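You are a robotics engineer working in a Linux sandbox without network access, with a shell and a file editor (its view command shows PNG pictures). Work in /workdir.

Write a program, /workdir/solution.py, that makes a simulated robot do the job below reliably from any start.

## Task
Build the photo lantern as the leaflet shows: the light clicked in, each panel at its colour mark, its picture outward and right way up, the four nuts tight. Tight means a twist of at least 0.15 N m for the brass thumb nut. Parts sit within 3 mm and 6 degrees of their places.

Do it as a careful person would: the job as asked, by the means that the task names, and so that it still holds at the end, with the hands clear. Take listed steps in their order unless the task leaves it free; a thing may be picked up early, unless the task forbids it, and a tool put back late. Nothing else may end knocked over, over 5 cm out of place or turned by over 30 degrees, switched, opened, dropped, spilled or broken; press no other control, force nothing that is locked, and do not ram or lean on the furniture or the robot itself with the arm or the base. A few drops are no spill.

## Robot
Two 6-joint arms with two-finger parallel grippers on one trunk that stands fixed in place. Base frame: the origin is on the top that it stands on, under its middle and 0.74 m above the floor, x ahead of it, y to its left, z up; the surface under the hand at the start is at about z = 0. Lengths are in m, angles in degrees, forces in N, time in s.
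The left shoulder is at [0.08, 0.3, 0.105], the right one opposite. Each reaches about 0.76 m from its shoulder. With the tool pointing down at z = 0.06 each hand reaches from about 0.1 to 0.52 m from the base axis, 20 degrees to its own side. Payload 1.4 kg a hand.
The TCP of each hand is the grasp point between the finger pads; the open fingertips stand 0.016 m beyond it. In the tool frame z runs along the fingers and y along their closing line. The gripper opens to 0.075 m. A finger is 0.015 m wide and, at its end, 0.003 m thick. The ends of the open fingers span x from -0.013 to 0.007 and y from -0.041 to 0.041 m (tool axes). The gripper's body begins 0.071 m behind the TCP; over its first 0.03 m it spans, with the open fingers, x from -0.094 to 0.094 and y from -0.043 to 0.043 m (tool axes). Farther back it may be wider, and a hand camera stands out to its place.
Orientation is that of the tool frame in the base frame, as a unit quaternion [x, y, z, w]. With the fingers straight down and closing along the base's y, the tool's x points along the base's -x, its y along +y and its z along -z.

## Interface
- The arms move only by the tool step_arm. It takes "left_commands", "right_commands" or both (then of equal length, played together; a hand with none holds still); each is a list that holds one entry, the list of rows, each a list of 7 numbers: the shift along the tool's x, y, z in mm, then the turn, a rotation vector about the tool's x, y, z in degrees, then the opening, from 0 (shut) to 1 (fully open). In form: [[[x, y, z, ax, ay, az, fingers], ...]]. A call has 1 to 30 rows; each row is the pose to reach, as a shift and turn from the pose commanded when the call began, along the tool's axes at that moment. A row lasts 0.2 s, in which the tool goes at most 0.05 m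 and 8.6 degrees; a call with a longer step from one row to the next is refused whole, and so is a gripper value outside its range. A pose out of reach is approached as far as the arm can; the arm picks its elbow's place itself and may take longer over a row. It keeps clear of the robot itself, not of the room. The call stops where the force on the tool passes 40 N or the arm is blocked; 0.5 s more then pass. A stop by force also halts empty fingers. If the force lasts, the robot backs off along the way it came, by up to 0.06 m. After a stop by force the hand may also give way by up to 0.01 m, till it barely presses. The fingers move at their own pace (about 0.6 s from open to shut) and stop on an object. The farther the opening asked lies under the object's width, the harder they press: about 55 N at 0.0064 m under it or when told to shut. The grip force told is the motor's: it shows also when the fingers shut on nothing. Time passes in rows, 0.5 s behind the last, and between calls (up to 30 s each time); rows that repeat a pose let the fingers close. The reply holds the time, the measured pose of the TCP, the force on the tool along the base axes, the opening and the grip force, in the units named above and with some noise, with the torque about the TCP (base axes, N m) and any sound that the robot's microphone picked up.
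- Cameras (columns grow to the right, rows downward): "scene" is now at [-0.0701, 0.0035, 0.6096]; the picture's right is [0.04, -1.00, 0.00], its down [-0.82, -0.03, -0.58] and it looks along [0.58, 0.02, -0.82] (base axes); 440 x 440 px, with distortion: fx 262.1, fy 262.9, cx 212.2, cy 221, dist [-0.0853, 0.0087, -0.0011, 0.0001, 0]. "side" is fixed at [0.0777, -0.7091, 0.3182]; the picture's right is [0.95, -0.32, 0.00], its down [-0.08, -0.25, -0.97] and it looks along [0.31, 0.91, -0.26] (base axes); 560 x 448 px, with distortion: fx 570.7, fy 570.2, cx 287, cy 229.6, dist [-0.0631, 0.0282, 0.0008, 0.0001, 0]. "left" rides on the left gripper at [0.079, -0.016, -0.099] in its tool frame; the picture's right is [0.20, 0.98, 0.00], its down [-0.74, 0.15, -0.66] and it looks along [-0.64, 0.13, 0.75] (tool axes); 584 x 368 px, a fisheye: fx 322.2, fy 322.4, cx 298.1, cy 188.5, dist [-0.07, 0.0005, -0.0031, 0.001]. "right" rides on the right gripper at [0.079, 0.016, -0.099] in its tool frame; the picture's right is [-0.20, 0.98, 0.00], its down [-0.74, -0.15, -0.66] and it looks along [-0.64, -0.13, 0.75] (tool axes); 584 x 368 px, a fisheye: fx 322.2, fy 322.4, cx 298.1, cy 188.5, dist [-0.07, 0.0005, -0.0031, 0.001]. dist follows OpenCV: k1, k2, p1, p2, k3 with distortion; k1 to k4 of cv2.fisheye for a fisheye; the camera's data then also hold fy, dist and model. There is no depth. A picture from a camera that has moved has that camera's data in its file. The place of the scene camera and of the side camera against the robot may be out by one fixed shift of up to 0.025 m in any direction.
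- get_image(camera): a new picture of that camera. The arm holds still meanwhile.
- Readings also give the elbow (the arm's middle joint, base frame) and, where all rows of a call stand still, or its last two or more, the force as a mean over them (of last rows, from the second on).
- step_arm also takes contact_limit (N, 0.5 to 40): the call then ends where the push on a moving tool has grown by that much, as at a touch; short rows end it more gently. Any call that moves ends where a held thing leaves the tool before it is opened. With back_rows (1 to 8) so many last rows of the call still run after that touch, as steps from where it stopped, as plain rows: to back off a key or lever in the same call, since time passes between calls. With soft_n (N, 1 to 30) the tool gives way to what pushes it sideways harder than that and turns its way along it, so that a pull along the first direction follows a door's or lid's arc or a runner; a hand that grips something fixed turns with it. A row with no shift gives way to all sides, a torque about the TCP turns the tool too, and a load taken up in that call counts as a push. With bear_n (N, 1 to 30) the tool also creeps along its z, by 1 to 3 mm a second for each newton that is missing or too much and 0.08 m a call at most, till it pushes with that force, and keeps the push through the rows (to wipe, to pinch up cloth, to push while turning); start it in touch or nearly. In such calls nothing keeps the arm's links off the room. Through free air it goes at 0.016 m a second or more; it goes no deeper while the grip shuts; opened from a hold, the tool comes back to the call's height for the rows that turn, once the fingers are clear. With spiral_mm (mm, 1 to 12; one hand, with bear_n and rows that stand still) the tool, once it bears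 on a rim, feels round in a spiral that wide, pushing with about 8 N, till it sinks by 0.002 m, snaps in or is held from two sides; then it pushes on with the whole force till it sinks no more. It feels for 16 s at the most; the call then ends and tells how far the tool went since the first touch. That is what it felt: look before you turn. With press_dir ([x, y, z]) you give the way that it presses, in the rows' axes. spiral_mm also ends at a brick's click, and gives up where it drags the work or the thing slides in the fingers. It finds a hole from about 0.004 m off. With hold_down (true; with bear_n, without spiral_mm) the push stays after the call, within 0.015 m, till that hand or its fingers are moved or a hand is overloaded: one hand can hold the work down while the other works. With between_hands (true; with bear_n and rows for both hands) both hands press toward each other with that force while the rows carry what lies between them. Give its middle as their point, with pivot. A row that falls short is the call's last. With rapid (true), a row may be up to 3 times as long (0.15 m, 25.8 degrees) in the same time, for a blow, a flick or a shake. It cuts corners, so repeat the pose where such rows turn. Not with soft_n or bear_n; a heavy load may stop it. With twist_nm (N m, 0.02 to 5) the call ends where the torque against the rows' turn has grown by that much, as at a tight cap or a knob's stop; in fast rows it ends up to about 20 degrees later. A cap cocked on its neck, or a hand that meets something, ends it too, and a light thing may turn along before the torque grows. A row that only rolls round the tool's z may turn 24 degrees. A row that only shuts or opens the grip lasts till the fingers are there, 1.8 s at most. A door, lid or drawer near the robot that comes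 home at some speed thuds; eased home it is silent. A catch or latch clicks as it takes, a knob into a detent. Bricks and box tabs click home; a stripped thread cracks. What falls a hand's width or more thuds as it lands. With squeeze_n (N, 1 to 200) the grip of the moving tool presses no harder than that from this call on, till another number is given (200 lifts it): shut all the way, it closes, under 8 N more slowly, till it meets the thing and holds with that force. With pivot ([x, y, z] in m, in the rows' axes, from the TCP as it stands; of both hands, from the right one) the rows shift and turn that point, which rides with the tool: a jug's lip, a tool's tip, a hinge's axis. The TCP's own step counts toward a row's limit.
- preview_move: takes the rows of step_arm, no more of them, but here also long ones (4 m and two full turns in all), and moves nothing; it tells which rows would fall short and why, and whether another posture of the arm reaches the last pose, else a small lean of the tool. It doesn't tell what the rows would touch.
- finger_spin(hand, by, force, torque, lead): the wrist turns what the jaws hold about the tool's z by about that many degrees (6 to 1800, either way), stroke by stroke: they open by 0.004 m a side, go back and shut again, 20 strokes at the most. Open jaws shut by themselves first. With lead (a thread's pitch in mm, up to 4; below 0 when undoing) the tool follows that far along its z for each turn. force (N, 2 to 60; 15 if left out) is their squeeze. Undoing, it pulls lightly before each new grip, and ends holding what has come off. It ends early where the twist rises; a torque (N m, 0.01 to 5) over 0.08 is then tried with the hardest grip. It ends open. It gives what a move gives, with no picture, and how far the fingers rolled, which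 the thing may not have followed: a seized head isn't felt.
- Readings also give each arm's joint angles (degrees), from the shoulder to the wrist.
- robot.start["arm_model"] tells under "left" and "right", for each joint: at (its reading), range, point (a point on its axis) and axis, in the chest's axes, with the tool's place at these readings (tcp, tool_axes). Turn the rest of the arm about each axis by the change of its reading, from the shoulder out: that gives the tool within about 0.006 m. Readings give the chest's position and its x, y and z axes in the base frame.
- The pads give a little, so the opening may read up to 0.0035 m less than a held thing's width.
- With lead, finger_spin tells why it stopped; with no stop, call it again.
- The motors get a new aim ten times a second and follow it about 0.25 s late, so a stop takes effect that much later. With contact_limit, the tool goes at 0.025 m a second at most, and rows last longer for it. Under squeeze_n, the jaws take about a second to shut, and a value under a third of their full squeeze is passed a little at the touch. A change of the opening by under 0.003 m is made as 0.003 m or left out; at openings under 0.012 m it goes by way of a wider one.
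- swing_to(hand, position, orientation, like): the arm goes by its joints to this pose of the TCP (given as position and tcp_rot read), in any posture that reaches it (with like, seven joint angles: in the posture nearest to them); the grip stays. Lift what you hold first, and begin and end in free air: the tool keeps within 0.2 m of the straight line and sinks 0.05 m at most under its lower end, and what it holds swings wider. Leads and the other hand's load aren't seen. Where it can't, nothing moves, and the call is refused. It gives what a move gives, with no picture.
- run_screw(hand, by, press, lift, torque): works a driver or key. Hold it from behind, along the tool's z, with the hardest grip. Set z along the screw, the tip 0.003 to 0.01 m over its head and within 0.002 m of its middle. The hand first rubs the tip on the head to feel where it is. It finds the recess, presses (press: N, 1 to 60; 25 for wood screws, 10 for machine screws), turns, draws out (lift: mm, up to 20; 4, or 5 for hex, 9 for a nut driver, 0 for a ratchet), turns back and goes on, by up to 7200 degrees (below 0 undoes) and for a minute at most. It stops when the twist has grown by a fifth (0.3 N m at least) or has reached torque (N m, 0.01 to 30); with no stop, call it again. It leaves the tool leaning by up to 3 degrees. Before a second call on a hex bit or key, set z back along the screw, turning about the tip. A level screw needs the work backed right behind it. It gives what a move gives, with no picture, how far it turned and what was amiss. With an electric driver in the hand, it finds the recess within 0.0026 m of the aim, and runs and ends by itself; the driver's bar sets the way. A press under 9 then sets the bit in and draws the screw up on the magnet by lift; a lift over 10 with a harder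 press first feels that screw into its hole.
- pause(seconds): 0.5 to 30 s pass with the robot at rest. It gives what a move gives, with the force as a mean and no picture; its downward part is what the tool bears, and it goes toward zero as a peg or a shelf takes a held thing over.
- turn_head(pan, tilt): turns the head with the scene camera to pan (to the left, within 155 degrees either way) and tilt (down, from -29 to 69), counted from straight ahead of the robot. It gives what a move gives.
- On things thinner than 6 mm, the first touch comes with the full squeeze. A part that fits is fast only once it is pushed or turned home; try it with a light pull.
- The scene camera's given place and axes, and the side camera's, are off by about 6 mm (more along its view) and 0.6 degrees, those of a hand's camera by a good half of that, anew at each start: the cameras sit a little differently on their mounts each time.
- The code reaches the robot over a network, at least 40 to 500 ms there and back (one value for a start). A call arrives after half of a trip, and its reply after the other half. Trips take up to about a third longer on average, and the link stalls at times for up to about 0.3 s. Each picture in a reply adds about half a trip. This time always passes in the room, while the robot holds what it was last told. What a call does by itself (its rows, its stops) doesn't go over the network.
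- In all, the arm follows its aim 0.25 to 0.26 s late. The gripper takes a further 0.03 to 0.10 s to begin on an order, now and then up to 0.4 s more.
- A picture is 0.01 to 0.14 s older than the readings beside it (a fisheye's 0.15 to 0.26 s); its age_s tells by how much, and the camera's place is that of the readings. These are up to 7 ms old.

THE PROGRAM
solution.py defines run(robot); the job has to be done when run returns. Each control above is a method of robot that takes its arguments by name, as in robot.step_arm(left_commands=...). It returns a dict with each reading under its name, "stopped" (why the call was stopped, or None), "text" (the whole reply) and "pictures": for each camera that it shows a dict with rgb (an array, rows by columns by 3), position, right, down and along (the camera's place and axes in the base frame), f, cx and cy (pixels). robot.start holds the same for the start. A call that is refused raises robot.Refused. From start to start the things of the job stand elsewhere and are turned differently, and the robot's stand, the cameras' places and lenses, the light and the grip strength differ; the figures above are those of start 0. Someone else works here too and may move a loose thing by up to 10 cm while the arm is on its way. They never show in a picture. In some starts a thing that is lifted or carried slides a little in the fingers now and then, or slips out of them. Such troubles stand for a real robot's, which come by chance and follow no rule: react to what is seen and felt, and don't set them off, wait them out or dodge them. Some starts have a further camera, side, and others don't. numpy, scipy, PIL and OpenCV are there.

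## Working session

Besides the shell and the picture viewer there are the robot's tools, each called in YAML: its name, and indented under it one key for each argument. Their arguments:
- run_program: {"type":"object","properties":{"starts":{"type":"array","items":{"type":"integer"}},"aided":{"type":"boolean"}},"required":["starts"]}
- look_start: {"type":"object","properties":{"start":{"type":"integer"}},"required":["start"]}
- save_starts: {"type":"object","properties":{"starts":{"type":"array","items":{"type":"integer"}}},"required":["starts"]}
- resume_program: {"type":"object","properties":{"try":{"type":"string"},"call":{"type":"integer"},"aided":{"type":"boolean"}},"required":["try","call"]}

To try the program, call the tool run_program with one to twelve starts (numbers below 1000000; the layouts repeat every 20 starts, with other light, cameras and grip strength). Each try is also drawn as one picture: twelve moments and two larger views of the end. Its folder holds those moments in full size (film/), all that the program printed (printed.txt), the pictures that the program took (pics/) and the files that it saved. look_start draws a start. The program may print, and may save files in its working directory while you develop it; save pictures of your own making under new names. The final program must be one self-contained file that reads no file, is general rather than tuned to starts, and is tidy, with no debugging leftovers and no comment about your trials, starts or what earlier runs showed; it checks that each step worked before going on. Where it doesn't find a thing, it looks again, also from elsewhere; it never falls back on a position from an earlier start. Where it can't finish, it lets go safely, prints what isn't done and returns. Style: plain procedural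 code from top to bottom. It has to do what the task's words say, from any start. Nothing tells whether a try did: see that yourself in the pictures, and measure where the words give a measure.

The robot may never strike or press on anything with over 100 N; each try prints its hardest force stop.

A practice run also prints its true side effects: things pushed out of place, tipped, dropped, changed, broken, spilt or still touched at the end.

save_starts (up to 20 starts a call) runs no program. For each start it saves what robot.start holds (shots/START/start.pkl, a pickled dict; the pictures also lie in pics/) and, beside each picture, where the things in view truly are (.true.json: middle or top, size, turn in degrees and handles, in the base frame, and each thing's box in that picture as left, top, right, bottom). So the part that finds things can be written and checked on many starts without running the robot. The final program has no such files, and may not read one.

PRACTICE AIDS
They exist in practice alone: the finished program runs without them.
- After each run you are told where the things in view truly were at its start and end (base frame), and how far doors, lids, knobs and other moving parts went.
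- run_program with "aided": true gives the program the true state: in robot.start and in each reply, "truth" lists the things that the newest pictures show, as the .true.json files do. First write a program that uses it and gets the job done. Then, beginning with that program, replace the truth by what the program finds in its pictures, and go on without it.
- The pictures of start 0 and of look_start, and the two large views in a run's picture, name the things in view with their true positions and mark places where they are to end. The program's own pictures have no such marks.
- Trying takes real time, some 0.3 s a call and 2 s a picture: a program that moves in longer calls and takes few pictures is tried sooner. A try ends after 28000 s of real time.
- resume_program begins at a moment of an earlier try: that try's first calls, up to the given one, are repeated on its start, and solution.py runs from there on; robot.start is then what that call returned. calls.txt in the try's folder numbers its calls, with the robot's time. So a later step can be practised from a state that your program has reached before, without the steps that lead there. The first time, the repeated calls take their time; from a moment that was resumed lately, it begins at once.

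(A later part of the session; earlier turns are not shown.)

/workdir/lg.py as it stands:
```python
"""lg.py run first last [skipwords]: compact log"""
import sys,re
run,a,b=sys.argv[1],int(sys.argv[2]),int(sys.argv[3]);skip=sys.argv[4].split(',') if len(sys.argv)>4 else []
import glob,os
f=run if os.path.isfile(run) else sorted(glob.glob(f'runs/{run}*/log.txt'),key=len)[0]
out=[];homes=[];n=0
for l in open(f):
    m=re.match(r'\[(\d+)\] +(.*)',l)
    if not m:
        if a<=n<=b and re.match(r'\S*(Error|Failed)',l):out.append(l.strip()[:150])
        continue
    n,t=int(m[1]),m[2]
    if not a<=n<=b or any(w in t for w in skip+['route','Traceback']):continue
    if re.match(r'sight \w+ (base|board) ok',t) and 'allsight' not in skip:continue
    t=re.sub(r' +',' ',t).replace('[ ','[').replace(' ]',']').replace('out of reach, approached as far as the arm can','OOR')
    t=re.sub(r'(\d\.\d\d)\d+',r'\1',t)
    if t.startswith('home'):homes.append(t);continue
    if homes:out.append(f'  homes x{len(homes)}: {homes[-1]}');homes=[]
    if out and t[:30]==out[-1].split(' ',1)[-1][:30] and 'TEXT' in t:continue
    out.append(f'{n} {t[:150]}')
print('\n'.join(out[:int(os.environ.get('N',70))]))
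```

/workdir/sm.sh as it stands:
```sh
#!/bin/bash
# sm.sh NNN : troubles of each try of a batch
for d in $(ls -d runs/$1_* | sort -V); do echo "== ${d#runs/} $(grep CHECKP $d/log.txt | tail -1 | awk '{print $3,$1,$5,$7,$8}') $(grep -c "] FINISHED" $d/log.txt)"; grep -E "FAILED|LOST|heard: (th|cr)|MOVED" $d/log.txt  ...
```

run_program:
  starts: [100,101,102,103,104,105,106,107,108,109,110,111]
  aided: true

```text
start 100: the program ran to its end; ended at 2391 s after 946 calls; force stops 0; side effects: none; picture: runs/024_start100/film.png
truly, at the start (base frame, m): lantern post middle [0.457, 0.18, 0.056], turned -90.0 degrees; red lantern panel middle [0.425, -0.23, 0.054], turned -90.0 degrees; lantern post middle [0.395, 0.18, 0.056], turned -90.0 degrees; yellow lantern panel middle [0.359, -0.122, 0.054], turned -90.0 degrees; lantern post middle [0.457, 0.25, 0.056], turned -90.0 degrees; green lantern panel middle [0.359, -0.23, 0.054], turned -90.0 degrees; lantern post middle [0.395, 0.25, 0.056], turned -90.0 degrees; blue lantern panel middle [0.425, -0.122, 0.054], turned -90.0 degrees; lantern roof middle [0.274, 0.211, 0.028], turned -46.0 degrees; lantern puck light middle [0.469, 0.067, 0.023], turned -5.0 degrees; brass thumb nut middle [0.205, -0.065, 0.011], turned 93.0 degrees; brass thumb nut middle [0.226, -0.124, 0.019], turned -26.0 degrees; brass thumb nut middle [0.286, -0.185, 0.019], turned 178.0 degrees; brass thumb nut middle [0.267, -0.254, 0.019], turned -90.0 degrees; lantern base middle [0.333, 0.03, 0.068], turned -90.0 degrees; lantern kit board middle [0.355, 0.03, 0.013], turned -90.0 degrees
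truly, at the end (base frame, m): lantern post middle [0.288, 0.076, 0.067], turned -90.0 degrees; red lantern panel middle [0.287, 0.031, 0.069], turned -90.0 degrees; lantern post middle [0.378, 0.075, 0.067], turned -92.0 degrees; yellow lantern panel middle [0.332, -0.015, 0.069], turned 0.0 degrees; lantern post middle [0.287, -0.015, 0.067], turned 180.0 degrees; green lantern panel middle [0.377, 0.031, 0.069], turned 90.0 degrees; lantern post middle [0.378, -0.015, 0.067], turned -179.0 degrees; blue lantern panel middle [0.332, 0.076, 0.069], turned 180.0 degrees; lantern roof middle [0.332, 0.03, 0.131], turned -90.0 degrees; lantern puck light middle [0.333, 0.03, 0.038], turned -75.0 degrees; brass thumb nut middle [0.288, -0.015, 0.126], turned -11.0 degrees; brass thumb nut middle [0.378, -0.015, 0.126], turned -48.0 degrees; brass thumb nut middle [0.378, 0.075, 0.126], turned 165.0 degrees; brass thumb nut middle [0.288, 0.075, 0.126], turned -97.0 degrees; lantern base middle [0.333, 0.03, 0.068], turned -90.0 degrees; orange club t-shirt middle [0.315, -0.584, 0.033], its own corners (two of the hem, then the upper outer ends) [[0.249, -0.587, 0.002], [0.306, -0.589, 0.001], [0.343, -0.683, 0.001], [0.258, -0.506, 0.006]], the middle of its top edge [0.397, -0.59, 0.002], 20% lying open
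The lantern is built.

start 101: the program ran to its end; ended at 1581 s after 741 calls; force stops 0; side effects: none; picture: runs/024_start101/film.png
truly, at the start (base frame, m): lantern post middle [0.407, 0.18, 0.056], turned -90.0 degrees; red lantern panel middle [0.375, -0.23, 0.054], turned -90.0 degrees; lantern post middle [0.345, 0.18, 0.056], turned -90.0 degrees; yellow lantern panel middle [0.309, -0.122, 0.054], turned -90.0 degrees; lantern post middle [0.407, 0.25, 0.056], turned -90.0 degrees; green lantern panel middle [0.309, -0.23, 0.054], turned -90.0 degrees; lantern post middle [0.345, 0.25, 0.056], turned -90.0 degrees; blue lantern panel middle [0.375, -0.122, 0.054], turned -90.0 degrees; lantern roof middle [0.239, 0.308, 0.028], turned -66.0 degrees; lantern puck light middle [0.393, -0.022, 0.023], turned -101.0 degrees; brass thumb nut middle [0.232, -0.075, 0.019], turned 100.0 degrees; brass thumb nut middle [0.209, -0.173, 0.019], turned 111.0 degrees; brass thumb nut middle [0.129, -0.197, 0.009], turned 71.0 degrees; brass thumb nut middle [0.217, -0.254, 0.019], turned -90.0 degrees; lantern base middle [0.283, 0.03, 0.068], turned -90.0 degrees; lantern kit board middle [0.305, 0.03, 0.013], turned -90.0 degrees
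truly, at the end (base frame, m): lantern post middle [0.238, 0.076, 0.067], turned -90.0 degrees; red lantern panel middle [0.238, 0.031, 0.069], turned -90.0 degrees; lantern post middle [0.328, 0.075, 0.067], turned -90.0 degrees; yellow lantern panel middle [0.283, -0.016, 0.069], turned 0.0 degrees; lantern post middle [0.238, -0.015, 0.067], turned 180.0 degrees; green lantern panel middle [0.328, 0.031, 0.069], turned 90.0 degrees; lantern post middle [0.328, -0.015, 0.067], turned -180.0 degrees; blue lantern panel middle [0.283, 0.076, 0.069], turned 180.0 degrees; lantern roof middle [0.284, 0.03, 0.131], turned 180.0 degrees; lantern puck light middle [0.283, 0.03, 0.038], turned -78.0 degrees; brass thumb nut middle [0.328, 0.075, 0.126], turned 55.0 degrees; brass thumb nut middle [0.328, -0.015, 0.126], turned 44.0 degrees; brass thumb nut middle [0.129, -0.197, 0.009], turned 71.0 degrees; brass thumb nut middle [0.238, 0.075, 0.126], turned -34.0 degrees; lantern base middle [0.283, 0.03, 0.068], turned -90.0 degrees; orange club t-shirt middle [0.265, -0.584, 0.033], its own corners (two of the hem, then the upper outer ends) [[0.199, -0.587, 0.002], [0.256, -0.589, 0.001], [0.293, -0.683, 0.001], [0.208, -0.506, 0.006]], the middle of its top edge [0.347, -0.59, 0.002], 20% lying open
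Stopped: the right arm was stopped: out of reach. Not done: nut 4.

start 102: the program ran to its end; ended at 1571 s after 849 calls; force stops 0; side effects: none; picture: runs/024_start102/film.png
truly, at the start (base frame, m): lantern post middle [0.457, 0.23, 0.056], turned -90.0 degrees; red lantern panel middle [0.425, -0.18, 0.054], turned -90.0 degrees; lantern post middle [0.395, 0.23, 0.056], turned -90.0 degrees; yellow lantern panel middle [0.359, -0.072, 0.054], turned -90.0 degrees; lantern post middle [0.457, 0.3, 0.056], turned -90.0 degrees; green lantern panel middle [0.359, -0.18, 0.054], turned -90.0 degrees; lantern post middle [0.395, 0.3, 0.056], turned -90.0 degrees; blue lantern panel middle [0.425, -0.072, 0.054], turned -90.0 degrees; lantern roof middle [0.251, 0.352, 0.028], turned 65.0 degrees; lantern puck light middle [0.436, 0.077, 0.023], turned -170.0 degrees; brass thumb nut middle [0.272, -0.008, 0.019], turned -105.0 degrees; brass thumb nut middle [0.228, -0.11, 0.019], turned 38.0 degrees; brass thumb nut middle [0.178, -0.151, 0.009], turned -3.0 degrees; brass thumb nut middle [0.267, -0.204, 0.019], turned -90.0 degrees; lantern base middle [0.333, 0.08, 0.068], turned -90.0 degrees; lantern kit board middle [0.355, 0.08, 0.013], turned -90.0 degrees
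truly, at the end (base frame, m): lantern post middle [0.288, 0.125, 0.067], turned -90.0 degrees; red lantern panel middle [0.288, 0.08, 0.069], turned -90.0 degrees; lantern post middle [0.378, 0.125, 0.067], turned -90.0 degrees; yellow lantern panel middle [0.333, 0.034, 0.069], turned 0.0 degrees; lantern post middle [0.288, 0.034, 0.067], turned 180.0 degrees; green lantern panel middle [0.378, 0.079, 0.069], turned 90.0 degrees; lantern post middle [0.378, 0.034, 0.067], turned -89.0 degrees; blue lantern panel middle [0.332, 0.125, 0.069], turned 179.0 degrees; lantern roof middle [0.333, 0.079, 0.131], turned 0.0 degrees; lantern puck light middle [0.333, 0.08, 0.038], turned 161.0 degrees; brass thumb nut middle [0.378, 0.034, 0.126], turned -129.0 degrees; brass thumb nut middle [0.288, 0.125, 0.126], turned 26.0 degrees; brass thumb nut middle [0.288, 0.035, 0.126], turned 6.0 degrees; brass thumb nut middle [0.378, 0.124, 0.126], turned -96.0 degrees; orange club t-shirt middle [0.315, -0.534, 0.033], its own corners (two of the hem, then the upper outer ends) [[0.249, -0.537, 0.002], [0.306, -0.539, 0.001], [0.343, -0.633, 0.001], [0.258, -0.456, 0.006]], the middle of its top edge [0.397, -0.54, 0.002], 20% lying open; lantern base middle [0.333, 0.08, 0.068], turned -90.0 degrees
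The lantern is built.

start 103: the program ran to its end; ended at 1740 s after 819 calls; force stops 0; side effects: none; picture: runs/024_start103/film.png
truly, at the start (base frame, m): lantern post middle [0.407, 0.18, 0.056], turned -90.0 degrees; red lantern panel middle [0.375, -0.23, 0.054], turned -90.0 degrees; lantern post middle [0.345, 0.18, 0.056], turned -90.0 degrees; yellow lantern panel middle [0.309, -0.122, 0.054], turned -90.0 degrees; lantern post middle [0.407, 0.25, 0.056], turned -90.0 degrees; green lantern panel middle [0.309, -0.23, 0.054], turned -90.0 degrees; lantern post middle [0.345, 0.25, 0.056], turned -90.0 degrees; blue lantern panel middle [0.375, -0.122, 0.054], turned -90.0 degrees; lantern roof middle [0.207, 0.263, 0.028], turned -124.0 degrees; lantern puck light middle [0.41, 0.069, 0.023], turned -14.0 degrees; brass thumb nut middle [0.144, -0.063, 0.009], turned 151.0 degrees; brass thumb nut middle [0.236, -0.096, 0.019], turned -47.0 degrees; brass thumb nut middle [0.157, -0.208, 0.009], turned -19.0 degrees; brass thumb nut middle [0.217, -0.254, 0.019], turned -90.0 degrees; photo lantern leaflet middle [0.564, -0.048, 0.133], turned -91.0 degrees; lantern base middle [0.283, 0.03, 0.068], turned -90.0 degrees
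truly, at the end (base frame, m): lantern post middle [0.238, 0.076, 0.067], turned 180.0 degrees; red lantern panel middle [0.237, 0.031, 0.069], turned -90.0 degrees; lantern post middle [0.328, 0.075, 0.067], turned -90.0 degrees; yellow lantern panel middle [0.282, -0.015, 0.069], turned -1.0 degrees; lantern post middle [0.237, -0.015, 0.067], turned 180.0 degrees; green lantern panel middle [0.327, 0.029, 0.069], turned 90.0 degrees; lantern post middle [0.328, -0.015, 0.067], turned -180.0 degrees; blue lantern panel middle [0.282, 0.075, 0.069], turned 179.0 degrees; lantern roof middle [0.283, 0.03, 0.131], turned 179.0 degrees; lantern puck light middle [0.283, 0.03, 0.038], turned -80.0 degrees; brass thumb nut middle [0.238, -0.015, 0.126], turned 100.0 degrees; brass thumb nut middle [0.328, 0.075, 0.126], turned -116.0 degrees; brass thumb nut middle [0.238, 0.075, 0.126], turned -39.0 degrees; brass thumb nut middle [0.328, -0.015, 0.126], turned -50.0 degrees; lantern base middle [0.283, 0.03, 0.068], turned -90.0 degrees; orange club t-shirt middle [0.265, -0.584, 0.033], its own corners (two of the hem, then the upper outer ends) [[0.199, -0.587, 0.002], [0.256, -0.589, 0.001], [0.293, -0.683, 0.001], [0.208, -0.506, 0.006]], the middle of its top edge [0.347, -0.59, 0.002], 20% lying open
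The lantern is built.

start 104: the program ran to its end; ended at 1714 s after 736 calls; force stops 0; side effects: none; picture: runs/024_start104/film.png
truly, at the start (base frame, m): lantern post middle [0.457, 0.13, 0.056], turned -90.0 degrees; red lantern panel middle [0.425, -0.28, 0.054], turned -90.0 degrees; lantern post middle [0.395, 0.13, 0.056], turned -90.0 degrees; yellow lantern panel middle [0.359, -0.172, 0.054], turned -90.0 degrees; lantern post middle [0.457, 0.2, 0.056], turned -90.0 degrees; green lantern panel middle [0.359, -0.28, 0.054], turned -90.0 degrees; lantern post middle [0.395, 0.2, 0.056], turned -90.0 degrees; blue lantern panel middle [0.425, -0.172, 0.054], turned -90.0 degrees; lantern roof middle [0.293, 0.128, 0.028], turned -95.0 degrees; lantern puck light middle [0.452, -0.092, 0.023], turned -6.0 degrees; brass thumb nut middle [0.223, -0.118, 0.019], turned -180.0 degrees; brass thumb nut middle [0.267, -0.196, 0.019], turned -90.0 degrees; brass thumb nut middle [0.191, -0.218, 0.009], turned 80.0 degrees; brass thumb nut middle [0.278, -0.287, 0.019], turned -70.0 degrees; lantern kit board middle [0.355, -0.02, 0.013], turned -90.0 degrees; lantern base middle [0.333, -0.02, 0.068], turned -90.0 degrees
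truly, at the end (base frame, m): lantern post middle [0.288, 0.026, 0.067], turned 180.0 degrees; red lantern panel middle [0.287, -0.019, 0.069], turned -90.0 degrees; lantern post middle [0.378, 0.025, 0.067], turned -90.0 degrees; yellow lantern panel middle [0.332, -0.065, 0.069], turned -1.0 degrees; lantern post middle [0.287, -0.064, 0.067], turned 180.0 degrees; green lantern panel middle [0.377, -0.021, 0.069], turned 90.0 degrees; lantern post middle [0.377, -0.066, 0.067], turned 180.0 degrees; blue lantern panel middle [0.333, 0.026, 0.069], turned 179.0 degrees; lantern roof middle [0.333, -0.02, 0.131], turned -91.0 degrees; lantern puck light middle [0.333, -0.02, 0.038], turned 18.0 degrees; brass thumb nut middle [0.288, 0.025, 0.126], turned 152.0 degrees; brass thumb nut middle [0.378, -0.065, 0.126], turned -87.0 degrees; brass thumb nut middle [0.288, -0.065, 0.126], turned 2.0 degrees; brass thumb nut middle [0.378, 0.025, 0.126], turned -38.0 degrees; lantern base middle [0.333, -0.02, 0.068], turned -90.0 degrees; lantern kit board middle [0.355, -0.02, 0.013], turned -90.0 degrees
The lantern is built.

start 105: the program ran to its end; ended at 2144 s after 899 calls; force stops 0; side effects: none; picture: runs/024_start105/film.png
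truly, at the start (base frame, m): lantern post middle [0.407, 0.18, 0.056], turned -90.0 degrees; red lantern panel middle [0.375, -0.23, 0.054], turned -90.0 degrees; lantern post middle [0.345, 0.18, 0.056], turned -90.0 degrees; yellow lantern panel middle [0.309, -0.122, 0.054], turned -90.0 degrees; lantern post middle [0.407, 0.25, 0.056], turned -90.0 degrees; green lantern panel middle [0.309, -0.23, 0.054], turned -90.0 degrees; lantern post middle [0.345, 0.25, 0.056], turned -90.0 degrees; blue lantern panel middle [0.375, -0.122, 0.054], turned -90.0 degrees; lantern roof middle [0.196, 0.325, 0.028], turned 110.0 degrees; lantern puck light middle [0.421, -0.014, 0.023], turned 124.0 degrees; brass thumb nut middle [0.217, -0.092, 0.019], turned -90.0 degrees; brass thumb nut middle [0.138, -0.119, 0.009], turned 81.0 degrees; brass thumb nut middle [0.155, -0.178, 0.011], turned -99.0 degrees; brass thumb nut middle [0.232, -0.251, 0.019], turned 46.0 degrees; lantern base middle [0.283, 0.03, 0.068], turned -90.0 degrees; lantern kit board middle [0.305, 0.03, 0.013], turned -90.0 degrees
truly, at the end (base frame, m): lantern post middle [0.238, 0.075, 0.067], turned -180.0 degrees; red lantern panel middle [0.238, 0.031, 0.069], turned -90.0 degrees; lantern post middle [0.328, 0.075, 0.067], turned -90.0 degrees; yellow lantern panel middle [0.283, -0.015, 0.069], turned -1.0 degrees; lantern post middle [0.238, -0.015, 0.067], turned 180.0 degrees; green lantern panel middle [0.328, 0.03, 0.069], turned 90.0 degrees; lantern post middle [0.328, -0.016, 0.067], turned 180.0 degrees; blue lantern panel middle [0.283, 0.076, 0.069], turned 180.0 degrees; lantern roof middle [0.284, 0.03, 0.131], turned 90.0 degrees; lantern puck light middle [0.283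, 0.03, 0.038], turned 155.0 degrees; brass thumb nut middle [0.328, 0.075, 0.126], turned -145.0 degrees; brass thumb nut middle [0.238, -0.015, 0.126], turned 5.0 degrees; brass thumb nut middle [0.238, 0.075, 0.126], turned -123.0 degrees; brass thumb nut middle [0.328, -0.015, 0.126], turned 84.0 degrees; lantern base middle [0.283, 0.03, 0.068], turned -90.0 degrees; orange club t-shirt middle [0.265, -0.584, 0.033], its own corners (two of the hem, then the upper outer ends) [[0.199, -0.587, 0.002], [0.256, -0.589, 0.001], [0.293, -0.683, 0.001], [0.208, -0.506, 0.006]], the middle of its top edge [0.347, -0.59, 0.002], 20% lying open
The lantern is built.

start 106: the program ran to its end; ended at 1735 s after 796 calls; force stops 0; side effects: none; picture: runs/024_start106/film.png
truly, at the start (base frame, m): lantern post middle [0.457, 0.13, 0.056], turned -90.0 degrees; red lantern panel middle [0.425, -0.28, 0.054], turned -90.0 degrees; lantern post middle [0.395, 0.13, 0.056], turned -90.0 degrees; yellow lantern panel middle [0.359, -0.172, 0.054], turned -90.0 degrees; lantern post middle [0.457, 0.2, 0.056], turned -90.0 degrees; green lantern panel middle [0.359, -0.28, 0.054], turned -90.0 degrees; lantern post middle [0.395, 0.2, 0.056], turned -90.0 degrees; blue lantern panel middle [0.425, -0.172, 0.054], turned -90.0 degrees; lantern roof middle [0.265, 0.25, 0.028], turned 100.0 degrees; lantern puck light middle [0.461, -0.085, 0.023], turned 128.0 degrees; brass thumb nut middle [0.172, -0.154, 0.009], turned 88.0 degrees; brass thumb nut middle [0.267, -0.196, 0.019], turned -90.0 degrees; brass thumb nut middle [0.267, -0.25, 0.019], turned -90.0 degrees; brass thumb nut middle [0.247, -0.357, 0.011], turned -8.0 degrees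; lantern kit board middle [0.355, -0.02, 0.013], turned -90.0 degrees; lantern base middle [0.333, -0.02, 0.068], turned -90.0 degrees
truly, at the end (base frame, m): lantern post middle [0.288, 0.026, 0.067], turned 179.0 degrees; red lantern panel middle [0.287, -0.019, 0.069], turned -91.0 degrees; lantern post middle [0.378, 0.025, 0.067], turned -90.0 degrees; yellow lantern panel middle [0.332, -0.066, 0.069], turned -1.0 degrees; lantern post middle [0.287, -0.065, 0.067], turned 180.0 degrees; green lantern panel middle [0.377, -0.021, 0.069], turned 90.0 degrees; lantern post middle [0.378, -0.066, 0.067], turned 180.0 degrees; blue lantern panel middle [0.332, 0.025, 0.069], turned 179.0 degrees; lantern roof middle [0.332, -0.02, 0.131], turned 0.0 degrees; lantern puck light middle [0.333, -0.02, 0.038], turned 65.0 degrees; brass thumb nut middle [0.288, -0.065, 0.126], turned 89.0 degrees; brass thumb nut middle [0.378, 0.025, 0.126], turned -82.0 degrees; brass thumb nut middle [0.378, -0.065, 0.126], turned -134.0 degrees; brass thumb nut middle [0.288, 0.025, 0.126], turned 97.0 degrees; lantern base middle [0.333, -0.02, 0.068], turned -90.0 degrees; lantern kit board middle [0.355, -0.02, 0.013], turned -90.0 degrees
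The lantern is built.

start 107: the program ran to its end; ended at 1571 s after 790 calls; force stops 0; side effects: none; picture: runs/024_start107/film.png
truly, at the start (base frame, m): lantern post middle [0.457, 0.18, 0.056], turned -90.0 degrees; red lantern panel middle [0.425, -0.23, 0.054], turned -90.0 degrees; lantern post middle [0.395, 0.18, 0.056], turned -90.0 degrees; yellow lantern panel middle [0.359, -0.122, 0.054], turned -90.0 degrees; lantern post middle [0.457, 0.25, 0.056], turned -90.0 degrees; green lantern panel middle [0.359, -0.23, 0.054], turned -90.0 degrees; lantern post middle [0.395, 0.25, 0.056], turned -90.0 degrees; blue lantern panel middle [0.425, -0.122, 0.054], turned -90.0 degrees; lantern roof middle [0.288, 0.296, 0.028], turned -131.0 degrees; lantern puck light middle [0.452, -0.028, 0.023], turned 108.0 degrees; brass thumb nut middle [0.199, -0.07, 0.011], turned -83.0 degrees; brass thumb nut middle [0.241, -0.167, 0.019], turned 37.0 degrees; brass thumb nut middle [0.227, -0.212, 0.019], turned -168.0 degrees; brass thumb nut middle [0.284, -0.269, 0.019], turned -48.0 degrees; photo lantern leaflet middle [0.612, 0.103, 0.133], turned -88.0 degrees; lantern base middle [0.333, 0.03, 0.068], turned -90.0 degrees
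truly, at the end (base frame, m): lantern post middle [0.288, 0.075, 0.067], turned -90.0 degrees; red lantern panel middle [0.288, 0.03, 0.069], turned -90.0 degrees; lantern post middle [0.378, 0.075, 0.067], turned -90.0 degrees; yellow lantern panel middle [0.333, -0.016, 0.069], turned 0.0 degrees; lantern post middle [0.288, -0.015, 0.067], turned 180.0 degrees; green lantern panel middle [0.378, 0.03, 0.069], turned 90.0 degrees; lantern post middle [0.378, -0.016, 0.067], turned -90.0 degrees; blue lantern panel middle [0.333, 0.075, 0.069], turned 180.0 degrees; lantern roof middle [0.333, 0.03, 0.131], turned 179.0 degrees; brass thumb nut middle [0.288, -0.015, 0.126], turned -84.0 degrees; brass thumb nut middle [0.378, 0.075, 0.126], turned 28.0 degrees; brass thumb nut middle [0.378, -0.015, 0.126], turned -145.0 degrees; brass thumb nut middle [0.288, 0.075, 0.126], turned -8.0 degrees; orange club t-shirt middle [0.315, -0.584, 0.033], its own corners (two of the hem, then the upper outer ends) [[0.249, -0.587, 0.002], [0.306, -0.589, 0.001], [0.343, -0.683, 0.001], [0.258, -0.506, 0.006]], the middle of its top edge [0.397, -0.59, 0.002], 20% lying open; lantern base middle [0.333, 0.03, 0.068], turned -90.0 degrees; lantern kit board middle [0.355, 0.03, 0.013], turned -90.0 degrees
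The lantern is built.

start 108: the program ran to its end; ended at 1612 s after 785 calls; force stops 0; side effects: none; picture: runs/024_start108/film.png
truly, at the start (base frame, m): lantern post middle [0.457, 0.23, 0.056], turned -90.0 degrees; red lantern panel middle [0.425, -0.18, 0.054], turned -90.0 degrees; lantern post middle [0.395, 0.23, 0.056], turned -90.0 degrees; yellow lantern panel middle [0.359, -0.072, 0.054], turned -90.0 degrees; lantern post middle [0.457, 0.3, 0.056], turned -90.0 degrees; green lantern panel middle [0.359, -0.18, 0.054], turned -90.0 degrees; lantern post middle [0.395, 0.3, 0.056], turned -90.0 degrees; blue lantern panel middle [0.425, -0.072, 0.054], turned -90.0 degrees; lantern roof middle [0.245, 0.322, 0.028], turned -153.0 degrees; lantern puck light middle [0.467, 0.037, 0.023], turned 25.0 degrees; brass thumb nut middle [0.204, -0.02, 0.011], turned -98.0 degrees; brass thumb nut middle [0.174, -0.085, 0.009], turned 48.0 degrees; brass thumb nut middle [0.204, -0.148, 0.011], turned -98.0 degrees; brass thumb nut middle [0.277, -0.192, 0.019], turned 149.0 degrees; lantern base middle [0.333, 0.08, 0.068], turned -90.0 degrees; lantern kit board middle [0.355, 0.08, 0.013], turned -90.0 degrees
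truly, at the end (base frame, m): lantern post middle [0.288, 0.126, 0.067], turned -90.0 degrees; red lantern panel middle [0.288, 0.081, 0.069], turned -91.0 degrees; lantern post middle [0.379, 0.125, 0.067], turned -90.0 degrees; yellow lantern panel middle [0.332, 0.035, 0.069], turned 0.0 degrees; lantern post middle [0.287, 0.035, 0.067], turned 179.0 degrees; green lantern panel middle [0.378, 0.08, 0.069], turned 89.0 degrees; lantern post middle [0.378, 0.035, 0.067], turned -91.0 degrees; blue lantern panel middle [0.333, 0.126, 0.069], turned 179.0 degrees; lantern roof middle [0.334, 0.081, 0.131], turned 90.0 degrees; lantern puck light middle [0.333, 0.08, 0.038], turned -42.0 degrees; brass thumb nut middle [0.288, 0.125, 0.126], turned 174.0 degrees; brass thumb nut middle [0.288, 0.035, 0.126], turned 3.0 degrees; brass thumb nut middle [0.378, 0.035, 0.126], turned -168.0 degrees; brass thumb nut middle [0.378, 0.125, 0.126], turned 153.0 degrees; orange club t-shirt middle [0.315, -0.534, 0.033], its own corners (two of the hem, then the upper outer ends) [[0.249, -0.537, 0.002], [0.306, -0.539, 0.001], [0.343, -0.633, 0.001], [0.258, -0.456, 0.006]], the middle of its top edge [0.397, -0.54, 0.002], 20% lying open; lantern base middle [0.333, 0.08, 0.068], turned -90.0 degrees
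The lantern is built.

start 109: the program ran to its end; ended at 2265 s after 1123 calls; force stops 0; side effects: none; picture: runs/024_start109/film.png
truly, at the start (base frame, m): lantern post middle [0.457, 0.23, 0.056], turned -90.0 degrees; red lantern panel middle [0.425, -0.18, 0.054], turned -90.0 degrees; lantern post middle [0.395, 0.23, 0.056], turned -90.0 degrees; yellow lantern panel middle [0.359, -0.072, 0.054], turned -90.0 degrees; lantern post middle [0.457, 0.3, 0.056], turned -90.0 degrees; green lantern panel middle [0.359, -0.18, 0.054], turned -90.0 degrees; lantern post middle [0.395, 0.3, 0.056], turned -90.0 degrees; blue lantern panel middle [0.425, -0.072, 0.054], turned -90.0 degrees; lantern roof middle [0.26, 0.321, 0.028], turned 94.0 degrees; lantern puck light middle [0.468, 0.12, 0.023], turned -115.0 degrees; brass thumb nut middle [0.247, -0.049, 0.019], turned -25.0 degrees; brass thumb nut middle [0.267, -0.096, 0.019], turned -90.0 degrees; brass thumb nut middle [0.225, -0.141, 0.019], turned 82.0 degrees; brass thumb nut middle [0.178, -0.156, 0.009], turned 82.0 degrees; lantern base middle [0.333, 0.08, 0.068], turned -90.0 degrees; lantern kit board middle [0.355, 0.08, 0.013], turned -90.0 degrees
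truly, at the end (base frame, m): lantern post middle [0.288, 0.125, 0.067], turned -90.0 degrees; red lantern panel middle [0.288, 0.081, 0.069], turned -90.0 degrees; lantern post middle [0.378, 0.125, 0.067], turned -90.0 degrees; yellow lantern panel middle [0.333, 0.035, 0.069], turned 0.0 degrees; lantern post middle [0.288, 0.035, 0.067], turned 179.0 degrees; green lantern panel middle [0.378, 0.08, 0.069], turned 90.0 degrees; lantern post middle [0.378, 0.035, 0.067], turned -90.0 degrees; blue lantern panel middle [0.334, 0.126, 0.069], turned 180.0 degrees; lantern roof middle [0.333, 0.08, 0.131], turned 0.0 degrees; lantern puck light middle [0.333, 0.08, 0.038], turned -152.0 degrees; brass thumb nut middle [0.378, 0.035, 0.126], turned -46.0 degrees; brass thumb nut middle [0.378, 0.125, 0.126], turned -76.0 degrees; brass thumb nut middle [0.288, 0.125, 0.126], turned 96.0 degrees; brass thumb nut middle [0.288, 0.035, 0.126], turned 93.0 degrees; lantern base middle [0.333, 0.08, 0.068], turned -90.0 degrees; orange club t-shirt middle [0.315, -0.534, 0.033], its own corners (two of the hem, then the upper outer ends) [[0.249, -0.537, 0.002], [0.306, -0.539, 0.001], [0.343, -0.633, 0.001], [0.258, -0.456, 0.006]], the middle of its top edge [0.397, -0.54, 0.002], 20% lying open
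The lantern is built.

start 110: the program ran to its end; ended at 1864 s after 818 calls; force stops 0; side effects: none; picture: runs/024_start110/film.png
truly, at the start (base frame, m): lantern post middle [0.457, 0.13, 0.056], turned -90.0 degrees; red lantern panel middle [0.425, -0.28, 0.054], turned -90.0 degrees; lantern post middle [0.395, 0.13, 0.056], turned -90.0 degrees; yellow lantern panel middle [0.359, -0.172, 0.054], turned -90.0 degrees; lantern post middle [0.457, 0.2, 0.056], turned -90.0 degrees; green lantern panel middle [0.359, -0.28, 0.054], turned -90.0 degrees; lantern post middle [0.395, 0.2, 0.056], turned -90.0 degrees; blue lantern panel middle [0.425, -0.172, 0.054], turned -90.0 degrees; lantern roof middle [0.237, 0.175, 0.028], turned 68.0 degrees; lantern puck light middle [0.441, 0.003, 0.023], turned -108.0 degrees; brass thumb nut middle [0.288, -0.115, 0.019], turned 150.0 degrees; brass thumb nut middle [0.181, -0.185, 0.009], turned -62.0 degrees; brass thumb nut middle [0.236, -0.213, 0.019], turned -28.0 degrees; brass thumb nut middle [0.255, -0.297, 0.019], turned -80.0 degrees; lantern kit board middle [0.355, -0.02, 0.013], turned -90.0 degrees; lantern base middle [0.333, -0.02, 0.068], turned -90.0 degrees
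truly, at the end (base frame, m): lantern post middle [0.288, 0.026, 0.067], turned 180.0 degrees; red lantern panel middle [0.288, -0.019, 0.069], turned -90.0 degrees; lantern post middle [0.378, 0.025, 0.067], turned -90.0 degrees; yellow lantern panel middle [0.332, -0.066, 0.069], turned -1.0 degrees; lantern post middle [0.287, -0.065, 0.067], turned 179.0 degrees; green lantern panel middle [0.378, -0.02, 0.069], turned 89.0 degrees; lantern post middle [0.378, -0.066, 0.067], turned 180.0 degrees; blue lantern panel middle [0.332, 0.026, 0.069], turned 179.0 degrees; lantern roof middle [0.333, -0.02, 0.131], turned -1.0 degrees; lantern puck light middle [0.333, -0.02, 0.038], turned -103.0 degrees; brass thumb nut middle [0.378, -0.065, 0.126], turned 74.0 degrees; brass thumb nut middle [0.288, -0.064, 0.126], turned -57.0 degrees; brass thumb nut middle [0.378, 0.025, 0.126], turned -86.0 degrees; brass thumb nut middle [0.288, 0.025, 0.126], turned -98.0 degrees; lantern base middle [0.333, -0.02, 0.068], turned -90.0 degrees; lantern kit board middle [0.355, -0.02, 0.013], turned -90.0 degrees
The lantern is built.

start 111: the program ran to its end; ended at 1544 s after 729 calls; force stops 0; side effects: none; picture: runs/024_start111/film.png
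truly, at the start (base frame, m): lantern post middle [0.457, 0.13, 0.056], turned -90.0 degrees; red lantern panel middle [0.425, -0.28, 0.054], turned -90.0 degrees; lantern post middle [0.395, 0.13, 0.056], turned -90.0 degrees; yellow lantern panel middle [0.359, -0.172, 0.054], turned -90.0 degrees; lantern post middle [0.457, 0.2, 0.056], turned -90.0 degrees; green lantern panel middle [0.359, -0.28, 0.054], turned -90.0 degrees; lantern post middle [0.395, 0.2, 0.056], turned -90.0 degrees; blue lantern panel middle [0.425, -0.172, 0.054], turned -90.0 degrees; lantern roof middle [0.282, 0.227, 0.028], turned 38.0 degrees; lantern puck light middle [0.477, -0.011, 0.023], turned 76.0 degrees; brass thumb nut middle [0.231, -0.154, 0.019], turned -32.0 degrees; brass thumb nut middle [0.174, -0.196, 0.009], turned -73.0 degrees; brass thumb nut middle [0.231, -0.245, 0.019], turned 118.0 degrees; brass thumb nut middle [0.267, -0.304, 0.019], turned -90.0 degrees; lantern kit board middle [0.355, -0.02, 0.013], turned -90.0 degrees; lantern base middle [0.333, -0.02, 0.068], turned -90.0 degrees
truly, at the end (base frame, m): lantern post middle [0.288, 0.026, 0.067], turned 180.0 degrees; red lantern panel middle [0.287, -0.02, 0.069], turned -90.0 degrees; lantern post middle [0.378, 0.025, 0.067], turned -90.0 degrees; yellow lantern panel middle [0.332, -0.066, 0.069], turned 0.0 degrees; lantern post middle [0.287, -0.065, 0.067], turned 180.0 degrees; green lantern panel middle [0.377, -0.021, 0.069], turned 90.0 degrees; lantern post middle [0.377, -0.066, 0.067], turned 180.0 degrees; blue lantern panel middle [0.332, 0.025, 0.069], turned 180.0 degrees; lantern roof middle [0.332, -0.021, 0.131], turned -1.0 degrees; lantern puck light middle [0.333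, -0.02, 0.038], turned 12.0 degrees; brass thumb nut middle [0.288, 0.025, 0.126], turned -31.0 degrees; brass thumb nut middle [0.288, -0.065, 0.126], turned -51.0 degrees; brass thumb nut middle [0.378, 0.025, 0.126], turned 158.0 degrees; brass thumb nut middle [0.378, -0.065, 0.126], turned -122.0 degrees; lantern base middle [0.333, -0.02, 0.068], turned -90.0 degrees; lantern kit board middle [0.355, -0.02, 0.013], turned -90.0 degrees
The lantern is built.
```

```bash
cd /workdir; ./sm.sh 024
```

```text
== 024_start100 nut3 [942] 2375.0 199 23:44 1
[805] FAILED the right arm was stopped:  5 (right hand): the held thing left the tool
[805] LOST nut 3
== 024_start101 nut2 [685] 1370.6 128 23:28 1
[695] FAILED the left arm was stopped: out of reach
[702] MOVED nut 3 [ -0.89 -12.51 -6.32 -0.29 -0.59 -0.01]
[706] FAILED the right arm was stopped: out of reach
[709] MOVED nut 3 [-2.13 4.08 -4.32 0.25 0.88 0. ]
[712] FAILED the left arm was stopped: out of reach
[738] FAILED the right arm was stopped: out of reach
== 024_start102 nut3 [845] 1558.3 141 23:34 1
== 024_start103 nut3 [815] 1727.7 156 23:35 1
[50] MOVED light [-0.09 -0.15 -0.02 -0.36 3.01 -0.01]
[639] FAILED the right arm was stopped: out of reach
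== 024_start104 nut3 [732] 1699.0 143 23:33 1
== 024_start105 nut3 [895] 2128.5 169 23:40 1
[667] FAILED the right arm was stopped: out of reach
== 024_start106 nut3 [792] 1720.9 143 23:34 1
[644] FAILED the right arm was stopped:  4 (right hand): the held thing left the tool
[644] LOST nut 2
== 024_start107 nut3 [786] 1559.5 140 23:33 1
== 024_start108 nut3 [781] 1600.1 154 23:33 1
== 024_start109 nut3 [1119] 2251.3 178 23:47 1
[703] FAILED the nut 2 didn't go in
== 024_start110 nut3 [814] 1850.0 149 23:37 1
[35] MOVED light [-2.32 -4.58 5.4 -0.34 0.65 0.01]
[40] FAILED the light wasn't gripped
[51] MOVED light [-2.41 -2.75 3.65 0.53 -1.72 -0.01]
[88] MOVED light [ 0.11 -0.17 0.29 0.34 0.1 0.03]
== 024_start111 nut3 [725] 1530.8 130 23:31 1
[378] MOVED panel 3 [-0. 0. -1.39 -0.03 0. -0.02]
```

```bash
cd /workdir; N=60 python3 lg.py 024_start101 686 741 "sight ,retake,CHECKP" | cut -c1-330; for s in 103:636:640 105:664:668; do IFS=: read a b c <<< $s; echo == $a; N=10 python3 lg.py 024_start$a $b $c "sight ,retake,CHECKP" | cut -c1-330; done
```

```text
689 scene 0.46 [0.04 -0.2 0.16 0.08 0.06 0.03]
689 spots nut [[-153.0, -227.0, 1.8]]
689 watch left ['nut 3'] [-281.7 -142.22 42. 179.26]
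689 watch left ['nut 3'] [-173.65 -112.22 28. 219.26]
693 inspect nut 3 0 [0.98 0.63 0.61 0.59]
693 grip nut 3 1.0 left fingers [-0.36 -0.56 -0.74] [3.48 5.5 18.24]
694 TEXT ["left hand OOR: row 7 (row 7: the arm would meet the robot's body; short by 0.01 m and 0.0 degrees)"]
695 took up aim [-0.02 -0.01 0.01 -0.02 -0. 0.11]
695 FAILED the left arm was stopped: out of reach
696 watch left ['nut 3'] [-281.7 -142.32 42. 179.26]
696 watch left ['nut 3'] [-173.65 -112.32 28. 219.26]
698 inspect nut 3 2 [0.98 0.96 0.95 0.]
698 grip nut 3 1.0 right fingers [-0.31 0.27 -0.91] [3.71 -3.16 20.04]
702 MOVED nut 3 [-0.89 -12.51 -6.32 -0.29 -0.59 -0.01]
705 TEXT ["right hand OOR: row 3 (row 3: the arm would meet the robot's body; short by 0.00 m and 0.0 degrees)"]
706 took up aim [-0.1 -0.07 0.05 -0.06 0.01 -0.15]
706 FAILED the right arm was stopped: out of reach
707 watch left ['nut 3'] [-406.32 -141.94 42. 149.26]
709 inspect nut 3 0 [0.76 0. 0. 0.]
709 MOVED nut 3 [-2.13 4.08 -4.32 0.25 0.88 0.]
709 grip nut 3 1.0 left fingers [-0.53 -0.41 -0.74] [5.13 4. 18.24]
711 TEXT ["left hand OOR: row 1 (row 1: the arm would meet the robot's body; short by 0.00 m and 0.0 degrees)"]
712 took up aim [0.03 0.02 -0.09 0.08 0.02 0.01]
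712 FAILED the left arm was stopped: out of reach
713 watch left ['nut 3'] [-281.7 -142.1 42. 179.26]
713 watch left ['nut 3'] [-173.65 -112.1 28. 219.26]
716 inspect nut 3 1 [0.98 0.95 0.95 0.]
716 grip nut 3 1.0 left fingers [-0.14 -0.65 -0.74] [1.34 6.36 18.24]
717 TEXT ["left hand OOR: row 7 (row 7: the arm would meet the robot's body; short by 0.00 m and 0.0 degrees)"]
718 took up aim [0.02 0.06 -0.1 0.05 0.05 -0.01]
718 FAILED the left arm was stopped: out of reach
719 watch left ['nut 3'] [-384.96 -111.92 42. 149.26]
720 TEXT ["left hand OOR: row 25 (row 25: the arm would meet the robot's body; short by 0.01 m and 0.0 degrees)"]
721 took up aim [0.09 -0.01 -0.09 0.14 -0. 0.04]
721 watch left ['nut 3'] [-384.96 -141.92 42. 149.26]
723 inspect nut 3 0 [0.95 0. 0. 0.]
723 grip nut 3 0.95 left fingers [0.15 -0.13 -0.98] [-2.64 2.32 20.92]
724 TEXT ["left hand OOR: row 25 (row 25: the arm would meet the robot's body; short by 0.00 m and 4.0 degrees)"]
725 took up aim [0.08 0.05 -0.13 0.08 0.19 0.03]
725 FAILED the left arm was stopped: out of reach
726 watch left ['nut 3'] [-384.96 -111.3 42. 149.26]
727 TEXT ['stops so far: 1', "stopped in row 26 (left hand): the arm was blocked (arm near the robot's body); the commanded pose is now the measured one"]
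728 took up aim [0.02 -0.05 -0.03 0.08 0.07 -0.07]
728 watch left ['nut 3'] [-384.96 -141.3 42. 149.26]
729 TEXT ['stops so far: 1']
731 inspect nut 3 0 [0.85 0. 0. 0.]
731 grip nut 3 1.0 right fingers [0.22 -0.21 -0.95] [-3.07 2.89 20.51]
732 TEXT ['stops so far: 1']
737 TEXT ["right hand OOR: row 1 (row 1: the arm would meet the robot's body; short by 0.00 m and 0.0 degrees)", 'stops so far: 1']
738 took up aim [0.11 -0. 0.01 -0.06 -0.04 0.15]
738 FAILED the right arm was stopped: out of reach
738 GAVE UP the right arm was stopped: out of reach
739 TEXT ['stops so far: 1']
741 FINISHED 1581.4
== 103
638 TEXT ["right hand OOR: row 3 (row 3: the arm would meet the robot's body; short by 0.00 m and 0.0 degrees)"]
639 took up aim [-0.03 0.01 -0.03 0.02 0.03 -0.01]
639 FAILED the right arm was stopped: out of reach
640 watch left ['nut 2'] [-188.29 -79.45 55. 219.26]
== 105
666 TEXT ["right hand OOR: row 17 (row 17: the arm would meet the robot's body; short by 0.00 m and 6.0 degrees)"]
667 took up aim [0.1 0.01 0.06 -0.07 0.05 -0.02]
667 FAILED the right arm was stopped: out of reach
668 watch left ['nut 2'] [-259.89 -78.82 42. 179.26]
```

```bash
cd /workdir; grep -h -oE "(left|right) hand OOR: row [0-9]+ \(row [0-9]+: [^;]*;|blocked \([^)]*\)" runs/*/log.txt | sed -E 's/row [0-9]+//g' | sort | uniq -c; grep -l "robot's body" runs/*/log.txt; ls runs/024_start101 runs/024_start101/film
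```

```text
      1 blocked (arm near the robot's body)
      5 blocked (hand on something outside)
runs/017_start0/log.txt
runs/017_start15/log.txt
runs/017_start4/log.txt
runs/017_start5/log.txt
runs/019_start1/log.txt
runs/019_start16/log.txt
runs/021_start21/log.txt
runs/021_start25/log.txt
runs/024_start101/log.txt
runs/024_start103/log.txt
runs/024_start105/log.txt
runs/024_start101:
calls.txt
cp_kit.pkl
cp_light.pkl
cp_nut0.pkl
cp_nut1.pkl
cp_nut2.pkl
cp_panel0.pkl
cp_panel1.pkl
cp_panel2.pkl
cp_panel3.pkl
cp_post0.pkl
cp_post1.pkl
cp_post2.pkl
cp_post3.pkl
cp_roof.pkl
film
film.png
log.pkl
log.txt
pics
printed.txt
solution.py

runs/024_start101/film:
00_0s.png
01_50s.png
02_143s.png
03_201s.png
04_306s.png
05_434s.png
06_644s.png
07_727s.png
08_875s.png
09_1043s.png
10_1387s.png
11_1581s.png
```

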